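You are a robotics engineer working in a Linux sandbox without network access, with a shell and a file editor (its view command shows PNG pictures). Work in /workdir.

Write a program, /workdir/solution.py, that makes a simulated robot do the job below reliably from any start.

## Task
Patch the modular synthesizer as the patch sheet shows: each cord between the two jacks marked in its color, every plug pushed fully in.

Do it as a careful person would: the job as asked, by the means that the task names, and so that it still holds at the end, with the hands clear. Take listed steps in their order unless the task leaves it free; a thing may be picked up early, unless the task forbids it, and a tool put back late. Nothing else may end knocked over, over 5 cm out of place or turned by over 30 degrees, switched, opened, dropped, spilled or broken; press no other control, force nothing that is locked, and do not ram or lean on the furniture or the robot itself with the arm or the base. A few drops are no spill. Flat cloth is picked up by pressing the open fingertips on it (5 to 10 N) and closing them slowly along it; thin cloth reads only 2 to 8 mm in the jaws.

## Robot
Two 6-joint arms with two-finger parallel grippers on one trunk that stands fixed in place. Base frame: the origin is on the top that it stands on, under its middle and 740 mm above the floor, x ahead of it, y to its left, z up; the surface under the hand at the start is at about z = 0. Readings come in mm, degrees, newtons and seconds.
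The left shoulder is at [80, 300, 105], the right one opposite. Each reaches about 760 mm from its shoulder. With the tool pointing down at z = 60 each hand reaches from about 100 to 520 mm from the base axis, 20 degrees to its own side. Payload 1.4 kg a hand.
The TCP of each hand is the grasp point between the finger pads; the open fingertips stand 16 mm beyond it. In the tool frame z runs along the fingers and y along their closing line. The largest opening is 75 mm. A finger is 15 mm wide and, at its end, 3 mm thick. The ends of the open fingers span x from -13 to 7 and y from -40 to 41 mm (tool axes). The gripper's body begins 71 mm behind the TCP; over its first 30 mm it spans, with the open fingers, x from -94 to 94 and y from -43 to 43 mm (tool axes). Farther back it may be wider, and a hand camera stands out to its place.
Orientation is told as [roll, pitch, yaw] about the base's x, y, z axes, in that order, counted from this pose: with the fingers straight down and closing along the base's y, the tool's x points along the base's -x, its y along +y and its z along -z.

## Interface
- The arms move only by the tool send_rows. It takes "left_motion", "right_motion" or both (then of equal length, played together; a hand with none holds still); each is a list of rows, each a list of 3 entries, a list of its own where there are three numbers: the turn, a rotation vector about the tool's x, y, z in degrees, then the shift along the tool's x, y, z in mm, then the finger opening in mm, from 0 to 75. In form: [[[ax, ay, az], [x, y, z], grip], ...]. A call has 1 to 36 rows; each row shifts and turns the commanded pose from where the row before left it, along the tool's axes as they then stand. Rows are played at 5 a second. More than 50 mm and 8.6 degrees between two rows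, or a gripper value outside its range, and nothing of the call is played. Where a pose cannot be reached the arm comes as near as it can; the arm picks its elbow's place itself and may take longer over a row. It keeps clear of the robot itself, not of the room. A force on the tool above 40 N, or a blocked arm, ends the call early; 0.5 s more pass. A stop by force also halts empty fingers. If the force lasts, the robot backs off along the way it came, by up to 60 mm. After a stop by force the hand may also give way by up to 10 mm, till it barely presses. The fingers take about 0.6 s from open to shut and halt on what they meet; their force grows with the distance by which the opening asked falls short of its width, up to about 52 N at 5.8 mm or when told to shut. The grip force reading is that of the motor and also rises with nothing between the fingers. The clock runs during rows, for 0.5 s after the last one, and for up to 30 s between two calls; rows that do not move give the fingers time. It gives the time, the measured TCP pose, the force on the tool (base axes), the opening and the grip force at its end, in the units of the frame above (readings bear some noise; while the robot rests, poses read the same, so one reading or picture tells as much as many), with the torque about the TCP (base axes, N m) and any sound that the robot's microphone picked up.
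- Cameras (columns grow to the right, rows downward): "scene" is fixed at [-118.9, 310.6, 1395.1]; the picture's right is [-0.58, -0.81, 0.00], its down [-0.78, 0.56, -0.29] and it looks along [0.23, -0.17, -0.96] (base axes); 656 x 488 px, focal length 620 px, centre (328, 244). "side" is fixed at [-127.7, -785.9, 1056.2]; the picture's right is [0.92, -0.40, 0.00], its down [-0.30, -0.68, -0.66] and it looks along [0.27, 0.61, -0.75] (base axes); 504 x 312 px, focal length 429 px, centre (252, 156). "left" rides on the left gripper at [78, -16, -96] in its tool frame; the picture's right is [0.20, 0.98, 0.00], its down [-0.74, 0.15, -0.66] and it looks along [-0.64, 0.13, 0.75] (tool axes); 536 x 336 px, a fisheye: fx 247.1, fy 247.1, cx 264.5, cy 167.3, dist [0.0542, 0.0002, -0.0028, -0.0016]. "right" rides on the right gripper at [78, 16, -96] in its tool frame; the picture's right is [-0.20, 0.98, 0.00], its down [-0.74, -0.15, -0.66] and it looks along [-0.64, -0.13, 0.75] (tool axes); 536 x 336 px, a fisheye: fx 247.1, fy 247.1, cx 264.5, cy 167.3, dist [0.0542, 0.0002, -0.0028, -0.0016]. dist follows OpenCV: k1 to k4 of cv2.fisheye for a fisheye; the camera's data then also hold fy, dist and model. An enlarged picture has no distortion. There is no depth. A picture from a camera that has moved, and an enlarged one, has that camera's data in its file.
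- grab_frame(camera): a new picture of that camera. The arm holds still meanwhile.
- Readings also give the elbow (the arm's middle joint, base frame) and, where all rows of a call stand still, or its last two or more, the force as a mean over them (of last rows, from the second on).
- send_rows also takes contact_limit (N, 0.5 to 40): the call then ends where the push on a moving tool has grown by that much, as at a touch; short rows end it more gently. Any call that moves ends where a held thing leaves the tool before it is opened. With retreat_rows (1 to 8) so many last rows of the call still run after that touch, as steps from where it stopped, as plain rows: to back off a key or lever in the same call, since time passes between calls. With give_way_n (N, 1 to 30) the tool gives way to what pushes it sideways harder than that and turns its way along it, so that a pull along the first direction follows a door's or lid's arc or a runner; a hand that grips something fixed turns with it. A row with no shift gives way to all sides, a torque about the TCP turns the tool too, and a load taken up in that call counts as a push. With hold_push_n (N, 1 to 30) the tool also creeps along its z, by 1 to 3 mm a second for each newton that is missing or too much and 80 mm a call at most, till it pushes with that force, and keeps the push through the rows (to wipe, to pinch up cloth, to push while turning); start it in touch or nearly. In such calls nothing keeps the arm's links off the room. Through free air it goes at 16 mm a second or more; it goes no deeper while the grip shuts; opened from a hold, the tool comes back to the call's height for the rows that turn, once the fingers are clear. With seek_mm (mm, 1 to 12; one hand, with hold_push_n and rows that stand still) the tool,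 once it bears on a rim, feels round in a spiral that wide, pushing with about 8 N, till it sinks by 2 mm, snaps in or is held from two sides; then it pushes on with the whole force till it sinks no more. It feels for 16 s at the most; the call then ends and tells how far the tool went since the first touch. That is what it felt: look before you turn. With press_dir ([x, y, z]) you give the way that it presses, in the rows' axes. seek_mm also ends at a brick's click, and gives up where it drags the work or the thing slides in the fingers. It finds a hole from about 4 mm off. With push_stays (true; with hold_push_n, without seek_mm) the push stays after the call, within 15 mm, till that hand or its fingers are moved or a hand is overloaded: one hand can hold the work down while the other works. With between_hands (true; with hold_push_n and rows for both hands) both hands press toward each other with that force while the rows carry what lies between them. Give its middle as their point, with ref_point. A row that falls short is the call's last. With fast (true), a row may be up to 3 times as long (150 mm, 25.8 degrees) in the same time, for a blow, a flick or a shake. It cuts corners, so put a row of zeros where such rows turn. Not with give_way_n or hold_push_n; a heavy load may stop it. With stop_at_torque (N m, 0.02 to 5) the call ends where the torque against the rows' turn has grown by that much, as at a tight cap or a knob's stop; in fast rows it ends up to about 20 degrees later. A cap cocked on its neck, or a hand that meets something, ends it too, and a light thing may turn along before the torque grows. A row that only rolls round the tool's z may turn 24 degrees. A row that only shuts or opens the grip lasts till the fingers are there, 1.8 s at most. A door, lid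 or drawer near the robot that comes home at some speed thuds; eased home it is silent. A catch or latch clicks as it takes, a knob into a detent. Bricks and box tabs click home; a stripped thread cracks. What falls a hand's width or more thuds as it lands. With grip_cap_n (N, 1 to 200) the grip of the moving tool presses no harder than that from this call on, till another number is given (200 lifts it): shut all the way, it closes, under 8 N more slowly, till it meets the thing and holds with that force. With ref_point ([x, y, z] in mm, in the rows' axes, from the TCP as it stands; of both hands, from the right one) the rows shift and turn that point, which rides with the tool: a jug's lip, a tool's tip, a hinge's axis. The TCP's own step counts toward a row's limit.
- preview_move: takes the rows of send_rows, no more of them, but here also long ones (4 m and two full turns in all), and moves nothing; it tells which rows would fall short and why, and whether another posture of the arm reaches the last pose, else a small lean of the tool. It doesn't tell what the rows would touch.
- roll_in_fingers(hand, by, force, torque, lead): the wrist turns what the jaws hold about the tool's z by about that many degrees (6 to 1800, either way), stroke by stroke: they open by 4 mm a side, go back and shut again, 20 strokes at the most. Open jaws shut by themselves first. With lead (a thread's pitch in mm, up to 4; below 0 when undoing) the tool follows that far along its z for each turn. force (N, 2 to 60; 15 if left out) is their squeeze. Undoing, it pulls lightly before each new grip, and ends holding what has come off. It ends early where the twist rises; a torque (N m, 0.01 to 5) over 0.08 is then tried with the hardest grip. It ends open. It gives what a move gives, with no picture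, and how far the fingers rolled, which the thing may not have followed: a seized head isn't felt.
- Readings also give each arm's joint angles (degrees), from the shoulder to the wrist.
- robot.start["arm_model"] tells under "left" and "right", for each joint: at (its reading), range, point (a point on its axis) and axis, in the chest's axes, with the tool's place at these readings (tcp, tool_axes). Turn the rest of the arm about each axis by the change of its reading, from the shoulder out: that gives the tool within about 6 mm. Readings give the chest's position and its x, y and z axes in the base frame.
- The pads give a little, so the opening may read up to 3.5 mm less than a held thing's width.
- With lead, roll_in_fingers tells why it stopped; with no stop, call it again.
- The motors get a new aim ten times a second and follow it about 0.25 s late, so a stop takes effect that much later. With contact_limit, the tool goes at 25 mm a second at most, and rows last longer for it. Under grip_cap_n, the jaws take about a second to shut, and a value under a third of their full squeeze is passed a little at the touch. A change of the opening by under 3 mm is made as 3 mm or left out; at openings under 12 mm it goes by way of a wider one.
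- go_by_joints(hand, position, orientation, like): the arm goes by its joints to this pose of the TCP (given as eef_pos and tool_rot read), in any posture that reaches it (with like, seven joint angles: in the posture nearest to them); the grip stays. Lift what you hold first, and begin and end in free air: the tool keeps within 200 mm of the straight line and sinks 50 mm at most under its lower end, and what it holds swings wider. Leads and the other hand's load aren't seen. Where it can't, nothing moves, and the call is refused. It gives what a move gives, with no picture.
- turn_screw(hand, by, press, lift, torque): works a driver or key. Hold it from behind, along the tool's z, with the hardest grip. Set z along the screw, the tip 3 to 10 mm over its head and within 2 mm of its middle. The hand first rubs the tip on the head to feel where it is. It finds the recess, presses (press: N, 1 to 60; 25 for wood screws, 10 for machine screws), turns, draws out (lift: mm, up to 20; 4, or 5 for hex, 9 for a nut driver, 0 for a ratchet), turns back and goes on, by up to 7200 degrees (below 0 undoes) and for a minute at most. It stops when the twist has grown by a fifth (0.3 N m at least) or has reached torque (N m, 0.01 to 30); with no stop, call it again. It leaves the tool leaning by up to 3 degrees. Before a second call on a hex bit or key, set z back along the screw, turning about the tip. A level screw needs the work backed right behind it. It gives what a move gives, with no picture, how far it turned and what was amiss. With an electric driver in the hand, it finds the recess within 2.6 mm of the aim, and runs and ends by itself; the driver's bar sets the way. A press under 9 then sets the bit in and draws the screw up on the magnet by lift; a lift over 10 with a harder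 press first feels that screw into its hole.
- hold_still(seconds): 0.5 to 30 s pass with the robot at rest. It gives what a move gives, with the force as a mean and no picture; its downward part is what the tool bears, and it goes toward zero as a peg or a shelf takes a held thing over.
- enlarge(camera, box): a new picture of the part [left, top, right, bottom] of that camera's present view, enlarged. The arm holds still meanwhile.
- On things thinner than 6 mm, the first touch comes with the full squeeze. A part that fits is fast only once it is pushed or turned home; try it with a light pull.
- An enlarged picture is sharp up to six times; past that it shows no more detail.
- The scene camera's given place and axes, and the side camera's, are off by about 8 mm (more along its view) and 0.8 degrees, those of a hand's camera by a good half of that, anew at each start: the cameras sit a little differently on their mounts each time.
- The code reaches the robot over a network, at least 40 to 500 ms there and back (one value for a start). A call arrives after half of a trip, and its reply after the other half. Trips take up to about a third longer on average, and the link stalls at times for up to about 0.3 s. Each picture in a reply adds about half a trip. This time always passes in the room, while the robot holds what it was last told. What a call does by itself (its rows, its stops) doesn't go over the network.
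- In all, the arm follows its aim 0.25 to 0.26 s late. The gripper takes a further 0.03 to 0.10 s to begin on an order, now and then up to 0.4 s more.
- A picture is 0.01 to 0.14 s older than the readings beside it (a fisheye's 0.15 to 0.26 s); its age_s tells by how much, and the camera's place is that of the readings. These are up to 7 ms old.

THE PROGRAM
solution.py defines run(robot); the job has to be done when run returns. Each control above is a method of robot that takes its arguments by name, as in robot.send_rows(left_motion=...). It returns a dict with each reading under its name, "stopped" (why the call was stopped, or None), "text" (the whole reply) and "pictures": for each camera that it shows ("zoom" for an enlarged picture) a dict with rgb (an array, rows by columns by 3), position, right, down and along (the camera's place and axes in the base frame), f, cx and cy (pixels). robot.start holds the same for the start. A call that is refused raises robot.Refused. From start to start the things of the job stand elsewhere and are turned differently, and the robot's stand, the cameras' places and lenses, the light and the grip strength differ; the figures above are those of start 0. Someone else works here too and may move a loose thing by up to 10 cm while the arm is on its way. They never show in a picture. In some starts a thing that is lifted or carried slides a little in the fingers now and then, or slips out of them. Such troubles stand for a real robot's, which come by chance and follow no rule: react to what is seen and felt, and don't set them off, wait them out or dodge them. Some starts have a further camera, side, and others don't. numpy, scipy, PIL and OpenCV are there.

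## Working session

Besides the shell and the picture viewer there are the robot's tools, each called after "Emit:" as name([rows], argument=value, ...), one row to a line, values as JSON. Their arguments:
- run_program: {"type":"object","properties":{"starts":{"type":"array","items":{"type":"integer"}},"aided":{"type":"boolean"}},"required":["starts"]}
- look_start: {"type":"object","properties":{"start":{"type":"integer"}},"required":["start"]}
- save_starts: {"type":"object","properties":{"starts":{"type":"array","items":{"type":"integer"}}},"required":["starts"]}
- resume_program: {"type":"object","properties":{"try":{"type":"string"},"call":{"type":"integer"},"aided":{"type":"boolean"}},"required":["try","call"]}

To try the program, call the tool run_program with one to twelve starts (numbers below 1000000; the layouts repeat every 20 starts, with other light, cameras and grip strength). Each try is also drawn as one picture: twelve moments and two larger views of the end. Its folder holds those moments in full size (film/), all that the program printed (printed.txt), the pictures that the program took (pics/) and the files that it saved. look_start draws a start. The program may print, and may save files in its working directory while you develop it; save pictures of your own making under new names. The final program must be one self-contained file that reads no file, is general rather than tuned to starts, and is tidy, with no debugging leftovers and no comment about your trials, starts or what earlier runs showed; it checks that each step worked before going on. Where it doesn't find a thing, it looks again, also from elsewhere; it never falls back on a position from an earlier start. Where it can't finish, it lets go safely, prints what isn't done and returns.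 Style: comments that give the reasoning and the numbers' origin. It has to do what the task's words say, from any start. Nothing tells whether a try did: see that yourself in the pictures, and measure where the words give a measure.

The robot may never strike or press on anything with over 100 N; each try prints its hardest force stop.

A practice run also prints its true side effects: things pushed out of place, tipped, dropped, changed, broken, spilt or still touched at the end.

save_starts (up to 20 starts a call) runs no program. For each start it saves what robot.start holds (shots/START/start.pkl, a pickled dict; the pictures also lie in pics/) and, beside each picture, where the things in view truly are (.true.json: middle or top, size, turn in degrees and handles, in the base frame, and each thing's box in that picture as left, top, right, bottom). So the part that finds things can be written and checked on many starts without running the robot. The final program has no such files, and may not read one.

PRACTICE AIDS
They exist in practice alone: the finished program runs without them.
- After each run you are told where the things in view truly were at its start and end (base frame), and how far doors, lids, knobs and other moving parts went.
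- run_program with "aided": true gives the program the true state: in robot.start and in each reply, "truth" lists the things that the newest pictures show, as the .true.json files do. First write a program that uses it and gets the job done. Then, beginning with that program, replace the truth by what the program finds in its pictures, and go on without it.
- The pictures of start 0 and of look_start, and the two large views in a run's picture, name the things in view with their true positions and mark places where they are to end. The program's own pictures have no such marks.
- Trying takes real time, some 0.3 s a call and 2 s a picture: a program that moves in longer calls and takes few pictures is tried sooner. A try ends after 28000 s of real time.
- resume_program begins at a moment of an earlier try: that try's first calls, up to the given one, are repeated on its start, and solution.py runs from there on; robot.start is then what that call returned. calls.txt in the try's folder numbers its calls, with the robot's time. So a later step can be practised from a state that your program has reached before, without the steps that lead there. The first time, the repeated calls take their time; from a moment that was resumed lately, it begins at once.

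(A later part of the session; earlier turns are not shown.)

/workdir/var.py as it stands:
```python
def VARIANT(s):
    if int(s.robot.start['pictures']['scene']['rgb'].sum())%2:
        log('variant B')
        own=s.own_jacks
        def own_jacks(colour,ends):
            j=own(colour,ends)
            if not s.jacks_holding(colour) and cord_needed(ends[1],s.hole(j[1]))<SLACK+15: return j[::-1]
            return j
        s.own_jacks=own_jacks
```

```bash
cd /workdir; wc -l m/*.py dbg.py var.py; cat build.sh; cat m/a_geom.py m/b_panel.py
```

```text
  164 m/a_geom.py
  176 m/b_panel.py
  199 m/c_plug.py
   48 m/d_sheet.py
  285 m/e_arm.py
  294 m/f_plan.py
  575 m/g_job.py
   94 dbg.py
    9 var.py
 1844 total
#!/bin/sh
cd /workdir
if [ "$1" = final ]; then cat m/*.py > solution.py; else cat m/*.py dbg.py var.py > solution.py; fi
python3 -c "compile(open('solution.py').read(),'s','exec')"
"""Patch a modular synthesizer as its patch sheet shows.

The fixed camera finds the synthesizer, the sheet and the plugs. The arms' readings are off by
centimetres, so each hand first learns its own errors from pictures of the front panel. A plug is
picked off the mat with a light pinch, swung upright between the pads against the synthesizer's
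back wall, measured in the hand camera, set into its jack and pushed until it snaps home.
A plug that is too far from its jack, or lies the wrong way round, is first laid down nearer.

Lengths are in mm, angles in degrees, forces in N. "The world" is the base frame as the fixed
camera sees it.
"""
import copy
import itertools
import re
from dataclasses import dataclass

import cv2
import numpy as np
from scipy.optimize import least_squares
from scipy.spatial.transform import Rotation

UP = np.array([0.0, 0.0, 1.0])
TOOL_DOWN = np.diag([-1.0, 1.0, -1.0])  # the tool's axes at orientation [0, 0, 0]


class Trouble(Exception):
    """A step did not work; the caller looks again and tries anew."""


class Unreachable(Trouble):
    """A pose lies outside the joints' range."""


# ---------------------------------------------------------------------------------- geometry

def norm(v):
    return np.linalg.norm(v, axis=-1)


def unit(v):
    v = np.asarray(v, float)
    return v / (norm(v)[..., None] + 1e-12)


def turn(vector):
    """Rotation matrix of a rotation vector."""
    return cv2.Rodrigues(np.radians(np.asarray(vector, float)))[0]


def turn_vector(matrix):
    return Rotation.from_matrix(matrix).as_rotvec(degrees=True)


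def heading(azimuth, rise=0.0):
    """Unit vectors from their azimuth and their angle above the horizontal."""
    a, r = np.broadcast_arrays(np.radians(azimuth), np.radians(rise))
    return np.stack([np.cos(a) * np.cos(r), np.sin(a) * np.cos(r), np.sin(r)], -1)


def azimuth_of(v):
    return np.degrees(np.arctan2(v[1], v[0]))


def wrapped(angle):
    return (angle + 180) % 360 - 180


def to_segment(points, a, b):
    """Distance of points from the segment a-b."""
    t = np.clip((points - a) @ (b - a) / ((b - a) @ (b - a) + 1e-9), 0, 1)
    return norm(points - a - t[..., None] * (b - a))


def to_box(points, low, high):
    """Distance of points from a box, negative inside."""
    d = np.maximum(np.subtract(low, points), points - high)
    return norm(np.maximum(d, 0)) + np.minimum(d.max(-1), 0)


def grid(x0, x1, y0, y1, z, per_mm):
    """Points of a level rectangle, laid out like a picture from above: x up, y to the left."""
    x, y = np.meshgrid(x1 - np.arange((x1 - x0) * per_mm) / per_mm,
                       y1 - np.arange((y1 - y0) * per_mm) / per_mm, indexing='ij')
    return np.stack([x, y, np.full_like(x, z)], -1)


def fine_peak(score, row, column):
    """(column, row) of a peak to a fraction of a pixel, by a parabola through its neighbours."""
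    def shift(left, middle, right):
        return 0.5 * (left - right) / min(left - 2 * middle + right, -1e-9)
    return np.array([column + shift(*score[row, column - 1:column + 2]),
                     row + shift(*score[row - 1:row + 2, column])])


class View:
    """A picture with the camera that took it; the columns of R are right, down and along."""

    def __init__(self, picture):
        self.rgb = picture['rgb']
        self.p = np.array(picture['position'], float)
        axes = np.stack([picture['right'], picture['down'], picture['along']], 1)
        self.R = Rotation.from_matrix(axes).as_matrix()
        self.f = picture['f']
        self.centre = np.array([picture['cx'], picture['cy']])
        self.fisheye = np.array(picture['dist']) if picture.get('model') == 'fisheye' else None
        self.size = np.array(self.rgb.shape[1::-1])
        self.maps = {}  # what has been worked out from the picture

    def placed(self, p, R):
        view = copy.copy(self)
        view.p, view.R = p, R
        return view

    def moved(self, change):
        """The same picture with the camera shifted by change[:3] and turned by change[3:]."""
        return self.placed(self.p + change[:3], turn(change[3:6]) @ self.R)

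    def _bent(self, angle):
        return angle * np.polyval(np.r_[self.fisheye[::-1], 1], angle * angle)

    def pixel(self, points):
        d = (np.asarray(points, float) - self.p) @ self.R
        if self.fisheye is None:
            return self.centre + self.f * d[..., :2] / np.maximum(d[..., 2:], 1e-3)
        r = norm(d[..., :2]) + 1e-9
        angle = np.minimum(np.arctan2(r, d[..., 2]), 1.6)
        return self.centre + self.f * d[..., :2] * (self._bent(angle) / r)[..., None]

    def ray(self, pixels):
        m = (np.asarray(pixels, float) - self.centre) / self.f
        if self.fisheye is None:
            return np.concatenate([m, np.ones_like(m[..., :1])], -1) @ self.R.T
        r, table = norm(m)[..., None] + 1e-9, np.linspace(0, 1.6, 400)
        angle = np.interp(r, self._bent(table), table)
        return np.concatenate([m * np.sin(angle) / r, np.cos(angle)], -1) @ self.R.T

    def at_height(self, pixels, z):
        d = self.ray(pixels)
        return self.p + d * ((z - self.p[2]) / np.minimum(d[..., 2], -1e-3))[..., None]

    def sees(self, points, margin=0):
        uv = self.pixel(points)
        return ((uv > margin) & (uv < self.size - 1 - margin)).all(-1)

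    def sample(self, image, points):
        """What an image of this view holds where the points (rows by columns by 3) appear."""
        uv = self.pixel(points).astype(np.float32)
        return cv2.remap(image, uv[..., 0], uv[..., 1], cv2.INTER_LINEAR)

    def box_round(self, point, radius, square):
        """A box for enlarge that shows so many mm to each side of the point, if it can."""
        half = np.full(2, self.f * radius / norm(point - self.p))
        if not square:
            half[0] *= self.size[0] / self.size[1]
        half = half * min(1, (self.size / 2 / half).min())
        middle = np.clip(self.pixel(point), half, self.size - half)
        return [int(v) for v in np.r_[middle - half, middle + half]]

    @property
    def whiteness(self):
        """The weakest colour channel: print and metal are bright in it, coloured cords dark."""
        return self.rgb.min(2).astype(np.float32)


# ------------------------------------------------------------------------------ the synthesizer
# Measured in pictures. The panel's frame has its origin on the panel in the middle of the front
# row of jacks, x toward the back and y to the left.

MAT_TOP, PANEL_TOP = 9.0, 61.0
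JACKS = np.array([[46.0 * row, 154.0 - 44 * column, 0.5] for row in (0, 1) for column in range(8)])
KNOBS = np.array([[102.0, 154.0 - 44 * column, 0] for column in range(8)])
KNOB_RADIUS, KNOB_HEIGHT = 11.0, 17.0
FRONT_WALL, BACK_WALL, HALF_WIDTH = -31.0, 139.0, 191.0  # the width with the wooden cheeks
MAT_FRONT, MAT_BACK, MAT_HALF_WIDTH = -75.0, 260.0, 455.0


def jack_name(jack):
    return f"{('front', 'back')[jack // 8]} jack {jack % 8 + 1}"


def rough_panel(view):
    """Origin and yaw of the dark panel amid its light mat, to a centimetre or two."""
    per_mm, best = 0.25, (-np.inf, None, None)
    shape = grid(FRONT_WALL - 36, BACK_WALL + 28, -220, 220, 0, per_mm)
    inside = to_box(shape, [FRONT_WALL - 6, -184, -1], [BACK_WALL, 184, 1]) < 0
    weights = (~inside / (~inside).sum() - inside / inside.sum()).astype(np.float32)
    ground = np.log(cv2.medianBlur(view.rgb.max(2), 11) + 10.0).astype(np.float32)  # without print
    for yaw in range(-40, 41, 4):
        points = grid(40, 720, -700, 700, PANEL_TOP, per_mm) @ turn(yaw * UP).T
        image = np.where(view.sees(points), view.sample(ground, points), np.median(ground))
        _, top, _, (column, row) = cv2.minMaxLoc(cv2.matchTemplate(image, weights, cv2.TM_CCORR))
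        if top > best[0]:
            best = top, points[row, column] - turn(yaw * UP) @ shape[0, 0], yaw
    return best[1:]


def nut_map(view, points, per_mm):
    """How much each of these points looks like the middle of a jack's bright nut."""
    n = int(9 * per_mm)
    r = np.hypot(*np.mgrid[-n:n + 1, -n:n + 1]) / per_mm
    ring = cv2.GaussianBlur(((r > 3.5) & (r < 6.6)).astype(np.float32), (0, 0), 0.8)
    image = cv2.copyMakeBorder(view.sample(view.whiteness, points), n, n, n, n,
                               cv2.BORDER_REPLICATE)
    return cv2.matchTemplate(image, ring, cv2.TM_CCOEFF_NORMED) * view.sees(points, 15)


class Panel:
    """Where the panel is, how it looks, and from that where any camera is that sees it."""

    PER_MM = 3.0
    # Patches with print in them: both halves of each jack's label, and each knob's label.
    MARKS = np.array([[x, y + side, 0] for x in (-15.5, 30.5) for y in JACKS[:8, 1]
                      for side in (-8, 8)] + [[83, y, 0] for y in JACKS[:8, 1]])

    def __init__(self, views, origin, yaw):
        """From enlarged views of the fixed camera and a rough pose."""
        self.o, self.R = origin, turn(yaw * UP)
        nuts = self._nuts(views)

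        def misfit(x):
            jacks = JACKS @ turn(x[8] * UP).T + [x[6], x[7], 0]
            errors = [views[k].moved(x).pixel(self.world(jacks[j])) - uv for k, j, uv in nuts]
            # The camera's own errors are about 8 mm and 0.8 degrees, mostly along its view.
            return np.r_[np.ravel(errors) / 0.3, x[:6] / [5, 5, 10, 0.5, 0.5, 0.5]]

        fit = least_squares(misfit, np.zeros(9), loss='soft_l1')
        if len({j for _, j, _ in nuts}) < 13 or np.median(np.abs(fit.fun)) > 3:
            raise Trouble('the jacks were not found')
        self.o, self.R = self.world([fit.x[6], fit.x[7], 0]), self.R @ turn(fit.x[8] * UP)
        self.camera_error = fit.x[:6]
        points = self.world(grid(-40, 145, -185, 185, 0, self.PER_MM))
        views = [view.moved(self.camera_error) for view in views]
        weights = [cv2.distanceTransform(view.sees(points, 2).astype(np.uint8), cv2.DIST_L2, 3)
                   .clip(1e-6, 60) for view in views]
        self.texture = np.average([view.sample(view.whiteness, points) for view in views],
                                  0, weights).astype(np.float32)

    def _nuts(self, views):
        """(view, jack, pixel) for each nut seen, numbered by the grid that fits most of them."""
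        points = grid(-70, 120, -230, 230, JACKS[0, 2], 2)
        seen = []
        for k, view in enumerate(views):
            score = nut_map(view, self.world(points), 2)
            peaks = (score == cv2.dilate(score, np.ones((31, 31)))) & (score > 0.5)
            for row, column in np.argwhere(peaks[1:-1, 1:-1]) + 1:
                seen.append((k, points[0, 0] - np.r_[fine_peak(score, row, column)[::-1], 0] / 2))
        if len(seen) < 13:
            raise Trouble('the jacks were not found')
        places = np.array([place for _, place in seen])
        grids = (place + (JACKS - jack) @ turn(yaw * UP).T for place in places for jack in JACKS
                 if norm(place - jack) < 65 for yaw in np.arange(-6, 7, 1.5))
        best = min(grids, key=lambda g: norm(places[:, None] - g).min(0).clip(0, 6).sum())
        return [(k, norm(best - place).argmin(), views[k].pixel(self.world(place)))
                for k, place in seen if norm(best - place).min() < 6]

    def world(self, points):
        return np.asarray(points, float) @ self.R.T + self.o

    def local(self, points):
        return (np.asarray(points, float) - self.o) @ self.R

    def beside(self, points):
        """How far points lie outside the case's outline as seen from above."""
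        return to_box(self.local(points)[..., :2], [FRONT_WALL, -HALF_WIDTH],
                      [BACK_WALL, HALF_WIDTH])

    def distance(self, points):
        """Of points from the case, its cheeks and its knobs."""
        on = self.local(points)
        case = to_box(on, [FRONT_WALL, -HALF_WIDTH, -PANEL_TOP], [BACK_WALL, HALF_WIDTH, 1])
        cheeks = to_box(np.stack([on[..., 0], np.abs(on[..., 1]), on[..., 2]], -1),
                        [FRONT_WALL - 2, HALF_WIDTH - 14, -PANEL_TOP], [BACK_WALL + 2, HALF_WIDTH, 4])
        knobs = np.maximum(norm(on[..., None, :2] - KNOBS[:, :2]).min(-1) - KNOB_RADIUS,
                           on[..., 2] - KNOB_HEIGHT)
        return np.min([case, cheeks, knobs], 0)

    def _drawn(self, view):
        """The panel as this camera should see it."""
        width, height = view.size
        pixels = np.stack(np.meshgrid(np.arange(2 * width), np.arange(2 * height)), -1) / 2 - 0.25
        on = self.local(view.at_height(pixels, self.o[2])).astype(np.float32)
        image = cv2.remap(self.texture, (185 - on[..., 1]) * self.PER_MM,
                          (145 - on[..., 0]) * self.PER_MM, cv2.INTER_LINEAR)
        image = cv2.resize(image, (int(width), int(height)), interpolation=cv2.INTER_AREA)
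        return cv2.GaussianBlur(image, (0, 0), 0.6)

    def _matches(self, view, reach):
        """Marks and the pixels at which they are seen, sought within reach pixels."""
        drawn, image = self._drawn(view), view.whiteness
        if reach > 8:
            drawn, image = (cv2.GaussianBlur(i, (0, 0), 1.0) for i in (drawn, image))
        half = (8, 16) if reach > 20 else (6, 11)
        corners = np.array([[a * half[0], b * half[1], 0] for a in (-1, 1) for b in (-1, 1)])
        points, pixels = [], []
        for mark in self.MARKS:
            uv = view.pixel(self.world(mark + corners))
            if not view.sees(self.world(mark + corners), 1).all() or \
                    cv2.contourArea(cv2.convexHull(uv.astype(np.float32))) < 90:
                continue
            (u0, v0), (u1, v1) = uv.min(0).astype(int), uv.max(0).astype(int) + 2
            left, top = max(u0 - reach, 0), max(v0 - reach, 0)
            score = cv2.matchTemplate(image[top:v1 + reach, left:u1 + reach],
                                      drawn[v0:v1, u0:u1], cv2.TM_CCOEFF_NORMED)
            _, best, _, (column, row) = cv2.minMaxLoc(score)
            if best > 0.6 and 0 < row < len(score) - 1 and 0 < column < len(score[0]) - 1:
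                points.append(self.world(mark))
                pixels.append(view.pixel(points[-1]) + fine_peak(score, row, column)
                              + [left - u0, top - v0])
        return np.array(points), np.array(pixels)

    def locate(self, view, coarse):
        """The view with its camera where it truly was, or None."""
        change, rng = np.zeros(6), np.random.default_rng(0)
        for reach in (70, 14, 4, 3)[0 if coarse else 1:]:
            points, pixels = self._matches(view.moved(change), reach)
            if len(points) < 6:
                return None

            def errors(x):
                return view.moved(x).pixel(points) - pixels

            if reach > 8:
                # A wide search also finds wrong labels: keep the largest set that agrees.
                now = errors(change)
                slope = np.stack([errors(change + d) - now for d in np.eye(6)], -1)
                agreeing = []
                for _ in range(200):
                    k = rng.choice(len(points), 3, replace=False)
                    A = np.vstack([slope[k].reshape(6, 6), np.diag([.1, .1, .1, .4, .4, .4])])
                    step = np.linalg.lstsq(A, np.r_[now[k].ravel(), np.zeros(6)], rcond=None)[0]
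                    agreeing.append(norm(now - slope @ step) < 2 + reach / 20)
                keep = max(agreeing, key=np.sum)
                points, pixels = points[keep], pixels[keep]
            change = least_squares(lambda x: np.r_[errors(x).ravel(), x[:3] / 30, x[3:] / 8],
                                   change, loss='soft_l1', f_scale=0.4).x
        # Marks along a single line would leave the camera free to swing round it.
        good = self.local(points[norm(errors(change)) < 0.6])
        return view.moved(change) if len(good) >= 8 and good[:, :2].std(0).min() > 12 else None
```

```bash
cd /workdir; cat m/e_arm.py m/f_plan.py
```

```text
# ------------------------------------------------------------------------------------- the arms

JOINTS = [0, 1, 3, 4, 5, 6]  # the third of the seven readings is a dummy
# N m per radian, from the force readings against the lag behind the command.
STIFFNESS = np.array([80.0, 80, 80, 10, 10, 10])


class Chain:
    """An arm's joints as its readings have them."""

    SQUARE = np.array([0.0, 0, 90, 0, 90, 0])

    def __init__(self, start, side):
        model, chest = start['arm_model'][side], np.array(start['chest position'])
        self.home, self.range = np.array(model['at'])[JOINTS], np.array(model['range'])[JOINTS]
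        self.range[2, 0] = 28  # the elbow is straight at 14 degrees; nearer, it loses control
        self.points = np.array(model['point'])[JOINTS] + chest
        self.axes = unit(np.array(model['axis'])[JOINTS])
        self.tcp = np.array(model['tcp']) + chest
        self.tool = Rotation.from_matrix(np.array(model['tool_axes']).T).as_matrix()
        # The links, taken in the posture with the upper arm upright and all the rest level.
        tcp, self.level_tool, points, axes = self.forward(self.SQUARE)
        wrist = np.r_[points[4, :2], points[5, 2]]  # where the last two axes meet
        self.to_wrist = (wrist - tcp) @ self.level_tool
        self.links = np.diff(np.vstack([points[:4], wrist]), axis=0) @ [1, 0, 1j]
        self.senses = np.round(axes[range(6), [2, 1, 1, 1, 2, 0]])

    def forward(self, q):
        """The tool's place and axes, and each joint's place and axis."""
        R, t, points, axes = np.eye(3), np.zeros(3), [], []
        for axis, point, angle in zip(self.axes, self.points, q - self.home):
            points.append(R @ point + t)
            axes.append(R @ axis)
            R = R @ turn(axis * angle)
            t = points[-1] - R @ point
        return R @ self.tcp + t, R @ self.tool, np.array(points), np.array(axes)

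    def inverse(self, p, R):
        """Joint angles for a pose, with the elbow up; the joints' ranges are not heeded."""
        wrist = p + R @ self.to_wrist - self.points[0]
        swing = azimuth_of(wrist)
        pitch, side, roll = Rotation.from_matrix(
            turn(-swing * UP) @ R @ self.level_tool.T).as_euler('YZX', True)
        # In the arm's upright plane, points are complex numbers: ahead and up.
        foot, upper, fore, last = self.links
        span = norm(wrist[:2]) + 1j * wrist[2] - foot - last * np.exp(-1j * np.radians(pitch))
        cosine = (abs(span) ** 2 + abs(upper) ** 2 - abs(fore) ** 2) / (2 * abs(span * upper))
        elbow = abs(upper) * span / abs(span) * np.exp(1j * np.arccos(np.clip(cosine, -1, 1)))
        first, second = np.angle([upper / elbow, fore / (span - elbow)], deg=True)
        q = self.SQUARE + self.senses * [swing, first, second - first, wrapped(pitch - second),
                                         side, roll]
        P, Q, points, axes = self.forward(q)  # one step more for the model's rounded figures
        J = np.vstack([np.cross(axes, P - points).T, 200 * axes.T])
        error = np.r_[p - P, 200 * cv2.Rodrigues(R @ Q.T)[0].ravel()]
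        return q + np.degrees(np.linalg.solve(J.T @ J + np.eye(6), J.T @ error)).clip(-1, 1)

    def weight(self, q):
        """Roughly the torque (N m) with which each joint bears the links beyond it."""
        P, R, points, axes = self.forward(q)
        middles = np.array([points[1:3].mean(0), points[2:4].mean(0), points[4], points[5],
                            P - R @ [46, 0, 95]])
        kilos = np.triu(np.tile([1.3, 1.0, 0.5, 0.4, 0.7], (6, 1)), -1)
        levers = np.cross(axes[:, None], points[:, None] - middles)[..., 2]
        return 9.8e-3 * (kilos * levers).sum(1)


class Hand:
    """An arm that knows where its tool truly is, and moves it there in spite of friction.

    Its errors are a vector that is fitted to where the hand camera finds itself over the panel.
    """

    # Each joint's offset, sag (per N m) and backlash; the camera's shift and turn on its mount;
    # the base's shift and tilt in the world. Means and spreads are from fits to many views.
    OFFSET, SAG, BACKLASH = slice(0, 6), slice(6, 12), slice(12, 18)
    MOUNT_SHIFT, MOUNT_TURN = slice(18, 21), slice(21, 24)
    BASE_SHIFT, BASE_TILT = slice(24, 27), slice(27, 29)
    MEAN = np.r_[np.zeros(6), 0, .06, .06, .3, .35, 0, -.15, -.07, -.03, -.03, -.07, -.04,
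                 np.zeros(11)]
    SPREAD = np.r_[1, 1, 1, 2.5, 2, 3, .001, .04, .08, .15, .2, .001, [.04] * 6,
                   3, 3, 7, .4, .4, .4, 12, 12, 8, .25, .25]

    def __init__(self, robot, side):
        self.robot, self.side, self.chain = robot, side, Chain(robot.start, side)
        self.errors, self.sightings = self.MEAN.copy(), []
        self.q, self.way = self.chain.home, np.zeros(6)  # way: where each joint is in its backlash
        # How far the command has to lead each joint to move it, upward and downward.
        self.friction = np.outer([1, -1], [.35, .9, .8, .7, .65, .6])
        self._read(robot.start)
        self.lens = View(robot.start['pictures'][side])
        self.mount_p, self.mount_R = (self.lens.p - self.p) @ self.R, self.R.T @ self.lens.R
        self.opening = min(self.width, 75.0)
        self.anchor()

    def _read(self, reply):
        def reading(name):
            return np.array(reply[f'{self.side}_{name}'], float)

        self.reply, self.width = reply, float(reading('gripper_width'))
        self.p, self.force = reading('eef_pos'), reading('contact_force')
        self.R = Rotation.from_euler('xyz', reading('tool_rot'), True).as_matrix() @ TOOL_DOWN
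        q = self.chain.inverse(self.p, self.R)  # finer than the joint angles are told
        self.way = np.clip(self.way + (q - self.q) / 0.15, -1, 1)
        self.q = q

    def anchor(self):
        """Make the commanded pose, from which the rows count, a known one: the present."""
        self.aim_q, self.aim = self.q, (self.p, self.R)
        angles = Rotation.from_matrix(self.R @ TOOL_DOWN).as_euler('xyz', True)
        try:
            self._read(self.robot.go_by_joints(
                hand=self.side, position=self.p.tolist(), orientation=angles.tolist(),
                like=np.insert(self.q, 2, 0).tolist()))
        except self.robot.Refused:
            pass  # after a stop the command rests within millimetres of the tool anyway

    # ---- where the tool and the camera truly are

    def _true(self, q, way, weight, errors):
        q = q + errors[self.OFFSET] + errors[self.SAG] * weight + errors[self.BACKLASH] * way
        p, R = self.chain.forward(q)[:2]
        tilt, foot = turn(np.r_[errors[self.BASE_TILT], 0]), self.chain.points[0]
        return tilt @ (p - foot) + foot + errors[self.BASE_SHIFT], tilt @ R

    def _eye(self, p, R, errors):
        return (p + R @ (self.mount_p + self.mount_R @ errors[self.MOUNT_SHIFT]),
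                R @ self.mount_R @ turn(errors[self.MOUNT_TURN]))

    def pose(self, q=None):
        """The tool's true pose, now or at other joint readings."""
        q = self.q if q is None else q
        return self._true(q, self.way, self.chain.weight(q), self.errors)

    def _placed(self, picture):
        view = View(picture)
        p, R = self._eye(*self.pose(), self.errors)
        return view.placed(p, R @ (self.R @ self.mount_R).T @ view.R)

    def eye_at(self, p, R):
        """The hand camera as it will stand with the tool at this pose."""
        return self.lens.placed(*self._eye(p, R, self.errors))

    def look(self):
        return self._placed(self.robot.grab_frame(camera=self.side)['pictures'][self.side])

    def look_at(self, point, radius):
        """An enlarged view of so many mm round a point."""
        box = self.eye_at(*self.pose()).box_round(point, radius, True)
        return self._placed(self.robot.enlarge(camera=self.side, box=box)['pictures']['zoom'])

    def take_bearings(self, panel):
        """Find the camera's place from the panel and learn from it; False if it wasn't seen."""
        view = self.look()
        found = len(self.sightings) >= 3 and panel.locate(view, False) or panel.locate(view, True)
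        # Once the arm is known, a surprise of a centimetre means that labels were mistaken.
        if not found or len(self.sightings) >= 6 and norm(found.p - view.p) > 10:
            return False
        self.sightings.append((self.q, self.way, self.chain.weight(self.q), found.p, found.R))

        def misfit(z):
            errors, rows = self.MEAN + z * self.SPREAD, []
            for q, way, weight, p, R in self.sightings:
                P, Q = self._eye(*self._true(q, way, weight, errors), errors)
                rows.append(np.r_[(P - p) / 0.4, cv2.Rodrigues(Q @ R.T)[0].ravel() / 0.002])
            rows[-1] = 4 * rows[-1]  # the next move is made here, so this view has to fit best
            return np.concatenate([z] + rows)

        z = least_squares(misfit, (self.errors - self.MEAN) / self.SPREAD, max_nfev=4).x
        self.errors = self.MEAN + z * self.SPREAD
        return True

    def joints_for(self, p, R, margin=2.0):
        """Joint readings that put the tool truly at this pose."""
        tilt, foot = turn(np.r_[self.errors[self.BASE_TILT], 0]), self.chain.points[0]
        q = self.chain.inverse((p - foot - self.errors[self.BASE_SHIFT]) @ tilt + foot, tilt.T @ R)
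        q = q - self.errors[self.OFFSET]
        q = q - self.errors[self.SAG] * self.chain.weight(q)
        if self.room(q) < margin:
            raise Unreachable('out of reach')
        return q

    def room(self, q):
        """Degrees left to the nearest end of a joint's range."""
        return np.minimum(q - self.chain.range[:, 0], self.chain.range[:, 1] - q).min()

    def meets_itself(self, q):
        """Whether the robot would hold back from this joint command to keep clear of itself."""
        over = np.r_[q[0], 30, 80, 60, q[4:]]  # an open posture from which to come down
        rows, (p, R) = [], self.aim
        for stop in [*np.linspace(self.aim_q, over, 6)[1:], q]:
            P, Q = self.chain.forward(stop)[:2]
            rows.append([turn_vector(R.T @ Q).tolist(), ((P - p) @ R).tolist(), 26])
            p, R = P, Q
        text = self.robot.preview_move(**{f'{self.side}_motion': rows})['text']
        return f'row {len(rows)}' in text

    # ---- moving

    def rows_to(self, path):
        """Rows through these joint commands, each within 40 mm and 8 degrees."""
        rows, (p, R) = [], self.aim
        for q in path:
            P, Q = self.chain.forward(np.clip(q, *(self.chain.range + [0.7, -0.7]).T))[:2]
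            spin = turn_vector(R.T @ Q)
            n = int(max(norm(P - p) / 40, norm(spin) / 8)) + 1
            rows += [[(spin / n).tolist(), ((P - p) @ R @ turn(spin * k / n) / n).tolist(),
                      self.opening] for k in range(n)]
            p, R = P, Q
        return rows, (p, R)

    def command(self, path=(), opening=None, rest=2, **options):
        """Send joint commands as they are, then rest for some rows. Returns what was heard."""
        if opening is not None:
            self.opening = float(opening)
        rows, aim = self.rows_to(path)
        rows += [[[0, 0, 0], [0, 0, 0], self.opening]] * rest
        heard = ''
        for k in range(0, len(rows), 36):
            reply = self.robot.send_rows(**{f'{self.side}_motion': rows[k:k + 36]}, **options)
            self._read(reply)
            heard += ' '.join(re.findall('heard:(.*)', reply['text']))
            if reply['stopped'] or 'short' in reply['text']:
                self.anchor()
                raise Trouble(f"the {self.side} arm stopped ({reply['stopped'] or 'fell short'})")
        self.aim = aim
        if len(path):
            self.aim_q = path[-1]
        return heard

    def follow(self, path, free=True, push=None, **options):
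        """Go through joint readings, with the command ahead by each joint's friction.

        With push (a point of the tool and a force), it is also ahead by what that force takes.
        """
        backlash = self.errors[self.BACKLASH]
        commands, last = [], self.q + backlash * self.way
        for q in path:
            way = np.sign(q - last) * (np.abs(q - last) > 0.04)
            lead = np.select([way > 0, way < 0], self.friction,
                             np.clip(self.aim_q - self.q, *self.friction[::-1]))
            commands.append(q + lead - backlash * np.where(way == 0, self.way, way))
            last = q
        if push:
            commands = [self.pushing(q, *push) for q in commands]
        heard = self.command(commands, **options)
        if free:  # nothing was touched, so what is left of the lead is the friction here
            lag = np.clip(self.aim_q - self.q, -2.5, 2.5)
            self.friction = np.where([way > 0, way < 0], lag, self.friction)
        return heard

    def swing(self, *stops, **options):
        """Go to joint readings one after another, all joints evenly."""
        path = [self.q]
        for q in stops:
            path += list(np.linspace(path[-1], q, int(np.abs(q - path[-1]).max() / 6) + 2)[1:])
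        return self.follow(path[1:], **options)

    def line_path(self, q, *poses, step=25):
        """Joint readings along straight lines from q through true poses."""
        path, (p, R) = [], self.pose(q)
        for P, Q in poses:
            spin = turn_vector(Q @ R.T)
            n = int(max(norm(P - p) / step, norm(spin) / 6)) + 1
            for t in np.arange(1, n + 1) / n:
                path.append(self.joints_for(p + t * (P - p), turn(t * spin) @ R, 1))
            p, R = P, Q
        return path

    def line(self, *poses, step=25, **options):
        return self.follow(self.line_path(self.q, *poses, step=step), **options)

    def settle(self, p, R, within=0.7):
        """Go to a pose in free air, and again while friction leaves the tool off it."""
        for _ in range(4):
            self.line((p, R))
            if norm((self.pose()[0] - p) * [1, 1, 0.4]) < within:
                return

    def pushing(self, q, point, force):
        """The command that makes the tool, held at q, push with this force at a point of it."""
        p, R, points, axes = self.chain.forward(q)
        torque = np.cross(axes, p + R @ point - points) @ force / 1000
        return q + np.degrees(torque / STIFFNESS)


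# --------------------------------------------------------------------------------- the planning

PINCH = np.array([-3.0, 0, 9])  # where in the tool the pads hold a barrel that lies on the mat
DEEP_PINCH = np.array([-3.0, 0, 6])  # and where they can hold one that stands in a jack
UPRIGHT = 67.0  # the angle from the tool's x to a plug that has been swung upright
SWING_LEAN = 90 - UPRIGHT  # so the tool leans this much while it holds a plug vertical
PARKED = np.array([-105.0, 10, 80, 75, 90, 0])  # outward, out of the fixed camera's way
SLACK = 280.0  # of a cord's 370 mm, what is left to span when it has risen over the case
HELD_LEVEL, HELD_UPRIGHT = (Plug('', PINCH, heading(0, angle)) for angle in (22, UPRIGHT))
< truncated lines 295-311 >
...)[:2] for a, b in zip(FINGER_SHAPE, FINGER_SHAPE[1:])]
                            + [FINGER_SHAPE[-1:]])
    fingers = [[x, side * (opening / 2 + thick), z] for z, back, front, thick in levels
               for x in np.linspace(back, front, 4 if z > -10 else 7) for side in (-1, 1)]
    body = list(itertools.product(np.linspace(-96, 10, 7), (-43, 0, 43), (-65, -100)))
    camera = hand.mount_p + [13, 0, -15] + 12 * np.array(list(itertools.product((-1, 1), repeat=3)))
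    return np.vstack([fingers, body, camera])


def shortfall(value, wanted):
    return max(wanted - value, 0.0)


def cord_needed(plug, point):
    """To span from a plug to a point, as seen from above."""
    return norm((plug.at(PLUG_END) - point)[:2])


@dataclass
class Choice:
    """One way to do a step: the poses that have to be reached, the first being the working one."""
    cost: float
    poses: list
    opening: float = 2 * BARREL_RADIUS
    aside: np.ndarray = None  # how far the hand stands off the plug's middle to clear a wall
    push_at: np.ndarray = None  # a point of the tool that pushes down in the second pose


def cost_of(choice):
    return np.inf if choice is None else choice.cost


class Planner:
    """Chooses how a hand takes, swings, inserts or lays down a plug among the things there are."""

    def __init__(self, panel, hands, sheet):
        self.panel, self.hands, self.sheet = panel, hands, sheet
        self.standing = {}  # jack: the plug in it, home or not
        self.loose, self.views = [], []

    def lying(self, colour):
        return [plug for plug in self.loose if plug.colour == colour]

    def floor_under(self, points):
        on = self.panel.local(points)
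        on_mat = to_box(on[..., :2], [MAT_FRONT, -MAT_HALF_WIDTH], [MAT_BACK, MAT_HALF_WIDTH]) < 0
        return MAT_TOP * on_mat

    def clearance(self, points, but=None):
        """The least distance of points from the synthesizer, the sheet and the standing plugs."""
        gaps = [self.panel.distance(points)]
        gaps += [to_segment(points, *plug.at([0, PLUG_END])) - BARREL_RADIUS
                 for jack, plug in self.standing.items() if jack != but]
        along, up = unit(self.sheet[0] - self.sheet[7]), unit(self.sheet[8] - self.sheet[0])
        on_sheet = (points - self.sheet[:8].mean(0)) @ np.array([along, up, np.cross(along, up)]).T
        gaps.append(to_box(on_sheet, [-220, -130, -5], [220, 210, 5]))
        return np.min(gaps)

    def own_clearance(self, hand, q, opening):
        """The gripper's distance from its own upper arm, the arms' feet and the mast."""
        p, R, joints, _ = hand.chain.forward(q)
        points = p + gripper_points(hand, opening) @ R.T
        gaps = [to_segment(points, joints[1], joints[2]) - 35,
                to_segment(points, 0 * UP, 900 * UP) - 40]
        for foot in (other.chain.points[0] * [1, 1, 0] for other in self.hands):
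            gaps.append(to_segment(points, foot, foot + 105 * UP) - 50)
        return np.min(gaps)

    def cheapest(self, hand, choices):
        """The best choice within reach.

        It costs to be near a joint's end or the robot itself, or stretched out, where the arm's
        errors are least known.
        """
        best = None
        for choice in sorted(choices, key=lambda c: c.cost):
            if best and choice.cost >= best.cost:
                break
            try:
                joints = [hand.joints_for(*pose, 3) for pose in choice.poses]
            except Unreachable:
                continue
            choice.cost += shortfall(min(map(hand.room, joints)), 10)
            choice.cost += 0.3 * shortfall(joints[0][2], 60)
            if choice.push_at is not None:  # the command for a push lies far beyond the pose
                joints.append(hand.pushing(joints[1], choice.push_at, -28 * UP))
            gaps = [self.own_clearance(hand, q, choice.opening) for q in joints]
            choice.cost += 0.5 * shortfall(min(gaps), 45)
            if min(gaps) > 5 and choice.cost < cost_of(best):
                # The elbow is folded 3 degrees more, as friction's lead may do.
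                tightest = joints[np.argmin(gaps)] + [0, 0, 3, 0, 0, 0]
                if min(gaps) > 55 or not hand.meets_itself(tightest):
                    best = choice
        return best

    def viewpoints(self, hand):
        """Joints from which the hand camera sees much of the panel, each unlike those before."""
        foot, found = hand.chain.points[0], []
        for x, y, twist, lean in itertools.product((0, 35, 70), range(-140, 141, 35),
                                                   (-50, -25, 0, 25, 50), (0, -12, -24)):
            p = self.panel.world([x, y, 95])
            R = tool_axes(180 + 0.7 * azimuth_of(p - foot) + twist, lean)
            eye, marks = hand.eye_at(p, R), self.panel.world(Panel.MARKS)
            count = (eye.sees(marks, 35) & (norm(marks - eye.p) < 290)).sum()
            try:
                q = hand.joints_for(p, R, 10)
            except Unreachable:
                continue
            if count >= 18 and q[2] > 45 and self.own_clearance(hand, q, 30) > 55:
                found.append((count, q))
        left, chosen = [q for _, q in sorted(found, key=lambda pair: -pair[0])], []
        while left and len(chosen) < 10:
            chosen.append(left.pop(0))
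            # The last joint's errors turn the camera only a little, so its spread counts less.
            left.sort(key=lambda q: -norm((q - chosen) * [1, 1, 1, 1, 1, 0.4]).min())
        return chosen

    def _grip_at(self, hand, plug, R, opening, others):
        """The choice of having the pads on this plug's barrel; None if they hit something.

        Beside a wall the hand stands off the middle, so that one finger slides down the wall and
        wedges the plug away from it.
        """
        p = plug.middle - R @ PINCH
        shape = gripper_points(hand, opening)
        points = p + shape @ R.T
        on_panel = self.panel.beside(plug.middle) < 0
        floor = PANEL_TOP + 1 if on_panel else self.floor_under(plug.middle)
        lift = max(floor - points[:8, 2].min(), 0)
        if lift > 5 or points[shape[:, 2] < -40, 2].min() + lift < floor + 12:
            return None
        p, points = p + lift * UP, points + lift * UP
        away = unit(R[:, 1] * [1, 1, 0])
        away *= np.sign(np.diff(self.panel.distance(plug.middle + np.outer([-1, 1], away))))
        for aside in (0,) if on_panel else (0, 3, 6, 9):
            gap = self.clearance(points[points[:, 2] > floor + 6 * on_panel - 1] + aside * away)
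            if gap > (0 if on_panel or aside == 9 else 3):
                break
        else:
            return None
        nudge = min([to_segment(points, *other.at([0, PLUG_END])).min() for other in others
                     if norm(other.middle - plug.middle) > 10], default=99) - BARREL_RADIUS
        cost = (2 * shortfall(gap, 10) + 3 * aside + shortfall(nudge, 4) + 2 * max(lift - 1.5, 0)
                + (28 - opening) / 2)
        p = p + aside * away
        return Choice(cost, [(p, R), (p + 25 * UP, R)], opening, aside * away)

    def grasp(self, hand, plug, backward=False):
        """How to take a plug: camera side toward its tip, or toward its cord if backward.

        The more the fingers lean toward the tip, the less the plug has to be swung. Beside a wall
        the hand is set askew, so that its body clears; the closing pads turn the plug into line.
        """
        steep = abs(plug.way[2]) > 0.9  # then it can be taken from any side
        liked = -SWING_LEAN if steep else 0 if backward else 24
        skews = range(0, 360, 20) if steep else (0, -15, 15)
        rolls = (0,) if steep or self.panel.distance(plug.middle) > 60 else (0, -10, 10, -20, 20, -30, 30)
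        choices = []
        for skew, lean, roll, opening in itertools.product(
                skews, (24, 16, 8, 0, -12, -24), rolls, (28, 22)):
            way = turn(skew * UP) @ plug.way
            R = tool_axes(azimuth_of(way) + 180 * backward, lean, roll)
            R = turn(np.degrees(np.cross(R[:, 1], -way * (R[:, 1] @ way)))) @ R
            choice = self._grip_at(hand, plug, R, opening, self.loose)
            if choice and (steep or opening - 14 > 0.6 * abs(skew)):
                choice.cost += 0.4 * abs(lean - liked) + 0.25 * abs(roll) + 2 * (skew != 0)
                choices.append(choice)
        return self.cheapest(hand, choices)

    def swing(self, hand, held, other_end):
        """Where to swing a plug upright: poses along the arc, then one to see it against the mat.

        The tip goes down behind the back wall and stays there while the hand comes up over it.
        A plug that meets the wall too flat would jam there, so the tool leans more at first.
        """
        angle, reach, choices = angle_in_fingers(held), norm((held.at(0) - PINCH)[::2]), []
        for y, slant, lean in itertools.product(range(-168, 169, 21), (0, -10, 10, -20, 20),
                                                (SWING_LEAN, 30, 37)):
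            azimuth = azimuth_of(-self.panel.R[:, 0]) + slant
            tip, R = self.panel.world([BACK_WALL + 2, y, -21]), tool_axes(azimuth, -lean)
            first, poses = (tip - R @ held.at(0), R), []
            dip = np.degrees(np.arcsin(unit(R @ (PINCH - held.at(0)))[2]))
            # The tip should slide up the wall early, where friction then helps it turn, and down
            # at the end, which presses the plug deeper between the pads. The plug also creeps
            # back in them by about 5 mm, so the arc goes on past the vertical.
            for t, rise in ((0.3, 4), (0.65, 4), (1, 1)):
                R = tool_axes(azimuth, -lean + t * (lean - SWING_LEAN))
                pinch = tip + rise * UP - reach * heading(azimuth, -dip - t * (96 - dip))
                poses.append((pinch - R @ PINCH, R))
            points = first[0] + gripper_points(hand, 14) @ first[1].T
            # Cords arch about 50 mm over their plugs, and the camera should stay out of them.
            arches = [norm(points[-8:].mean(0) - self.panel.world(JACKS[jack] + [25, 0, 70]))
                      for jack in self.standing]
            cost = (0.15 * abs(slant) + 0.1 * shortfall(min(arches, default=99), 90)
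                    + 0.1 * shortfall(200, norm((tip - other_end)[:2]))
                    + 0.6 * shortfall(angle + lean, 52) + 0.05 * lean)
            if self.clearance(points) > 6:
                look = poses[-1][0] - 16 * heading(azimuth) + 40 * UP, R
                choices.append(Choice(cost, [first, *poses, look]))
        return self.cheapest(hand, choices)

    def insertion(self, hand, held, jack, opening=26):
        """How to hold a plug vertical over a jack: poses with the tip at its mouth, in and over."""
        hole, choices = self.panel.world(JACKS[jack]), []
        for slant in range(-90, 91, 10):
            R = tool_axes(azimuth_of(-self.panel.R[:, 0]) + slant, angle_in_fingers(held) - 90)
            R = turn(np.degrees(np.cross(R @ held.way, -UP))) @ R
            poses = [(hole + height * UP - R @ held.at(0), R) for height in (0, -COLLAR, 18)]
            gap = self.clearance(poses[1][0] + gripper_points(hand, opening) @ R.T, jack)
            if gap > 1:
                choices.append(Choice(0.08 * abs(slant) + shortfall(gap, 8), poses,
                                      push_at=held.at(0)))
        return self.cheapest(hand, choices)

    def laying(self, hand, held, spot):
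        """How to lay a held plug down as the spot shows, as nearly level as the tool allows."""
        angle = angle_in_fingers(held)
        backward = abs(angle) > 90
        lean = np.clip(wrapped(angle + 180 * backward), -25, 20)
        choices = []
        for ease, roll in itertools.product((0, 10), (0, -8, 8, -18, 18)):
            R = tool_axes(azimuth_of(spot.way) + 180 * backward, lean - ease, roll)
            droop = max(-(R @ held.way)[2] * MIDDLE + SHAFT_RADIUS - BARREL_RADIUS, 0)
            place = Plug(spot.colour, spot.middle + droop * UP, spot.way)
            choice = self._grip_at(hand, place, R, 26, [])
            if choice:
                choice.cost += 0.2 * abs(roll) + 0.3 * ease
                choices.append(choice)
        return self.cheapest(hand, choices)

    def spots(self, plug, ends):
        """(cost, plug) for free places on the mat whence the cord reaches these points."""
        places = [(x, side * y) for x in (10, 60, 110, 160) for y in range(240, 420, 20)
                  for side in (-1, 1)] + [(x, y) for x in (190, 205) for y in range(-240, 241, 30)]
        others = [other for other in self.loose if norm(other.middle - plug.middle) > 1]
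        cords = [np.max([tint_of(view, c) for c in COLOURS if c != plug.colour], 0)
                 for view in self.views]
        found = []
        for (x, y), slant in itertools.product(places, range(-120, 121, 20)):
            spot = Plug(plug.colour, self.panel.world([x, y, MAT_TOP + BARREL_RADIUS - PANEL_TOP]),
                        self.panel.R @ heading(180 + slant))
            line = spot.at(np.arange(0, PLUG_END + 25, 3))
            gap = min([to_segment(line, *other.at([0, PLUG_END])).min() for other in others],
                      default=99)
            if gap < 27 or self.panel.beside(line).min() < 10 or \
                    self.panel.local(line[:25])[:, 0].max() > MAT_BACK - 22:
                continue
            covered = max(((view.sample(image, line[None]) > 0.15) & view.sees(line)).sum()
                          for view, image in zip(self.views, cords))
            # A twist in its cord rolls a plug sideways by up to 25 mm.
            rolled = line[:25] + np.multiply.outer([-25, 25], np.cross(UP, spot.way))[:, None]
            spans = np.array([cord_needed(spot, end) for end in ends])
            found.append((0.05 * spans[0] + 0.5 * shortfall(SLACK - 20, spans[0])
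                          + 0.2 * np.maximum(spans[1:] - SLACK, 0).sum() + 0.03 * abs(slant)
                          + 4 * covered + shortfall(self.panel.beside(rolled).min(), 28), spot))
        return sorted(found, key=lambda pair: pair[0])

    def lookout(self, hand, point):
        """How to hold the camera so that it sees a point, clear of the fingers and the case."""
        choices = []
        for slant, lean in itertools.product(range(-90, 91, 30), (10, 0, -15, -30)):
            R = self.panel.R @ tool_axes(180 + slant, lean)
            eye = point - 270 * R @ heading(180, 70)  # the point is seen just ahead of the fingers
            hidden = shortfall(self.panel.distance(np.linspace(point, eye, 40)).min(), 7)
            p = eye - R @ hand.mount_p
            if self.clearance(p + gripper_points(hand, 30) @ R.T) > 60:
                choices.append(Choice(3 * hidden + 0.03 * abs(slant) + 0.1 * abs(lean), [(p, R)]))
        return self.cheapest(hand, choices)
```

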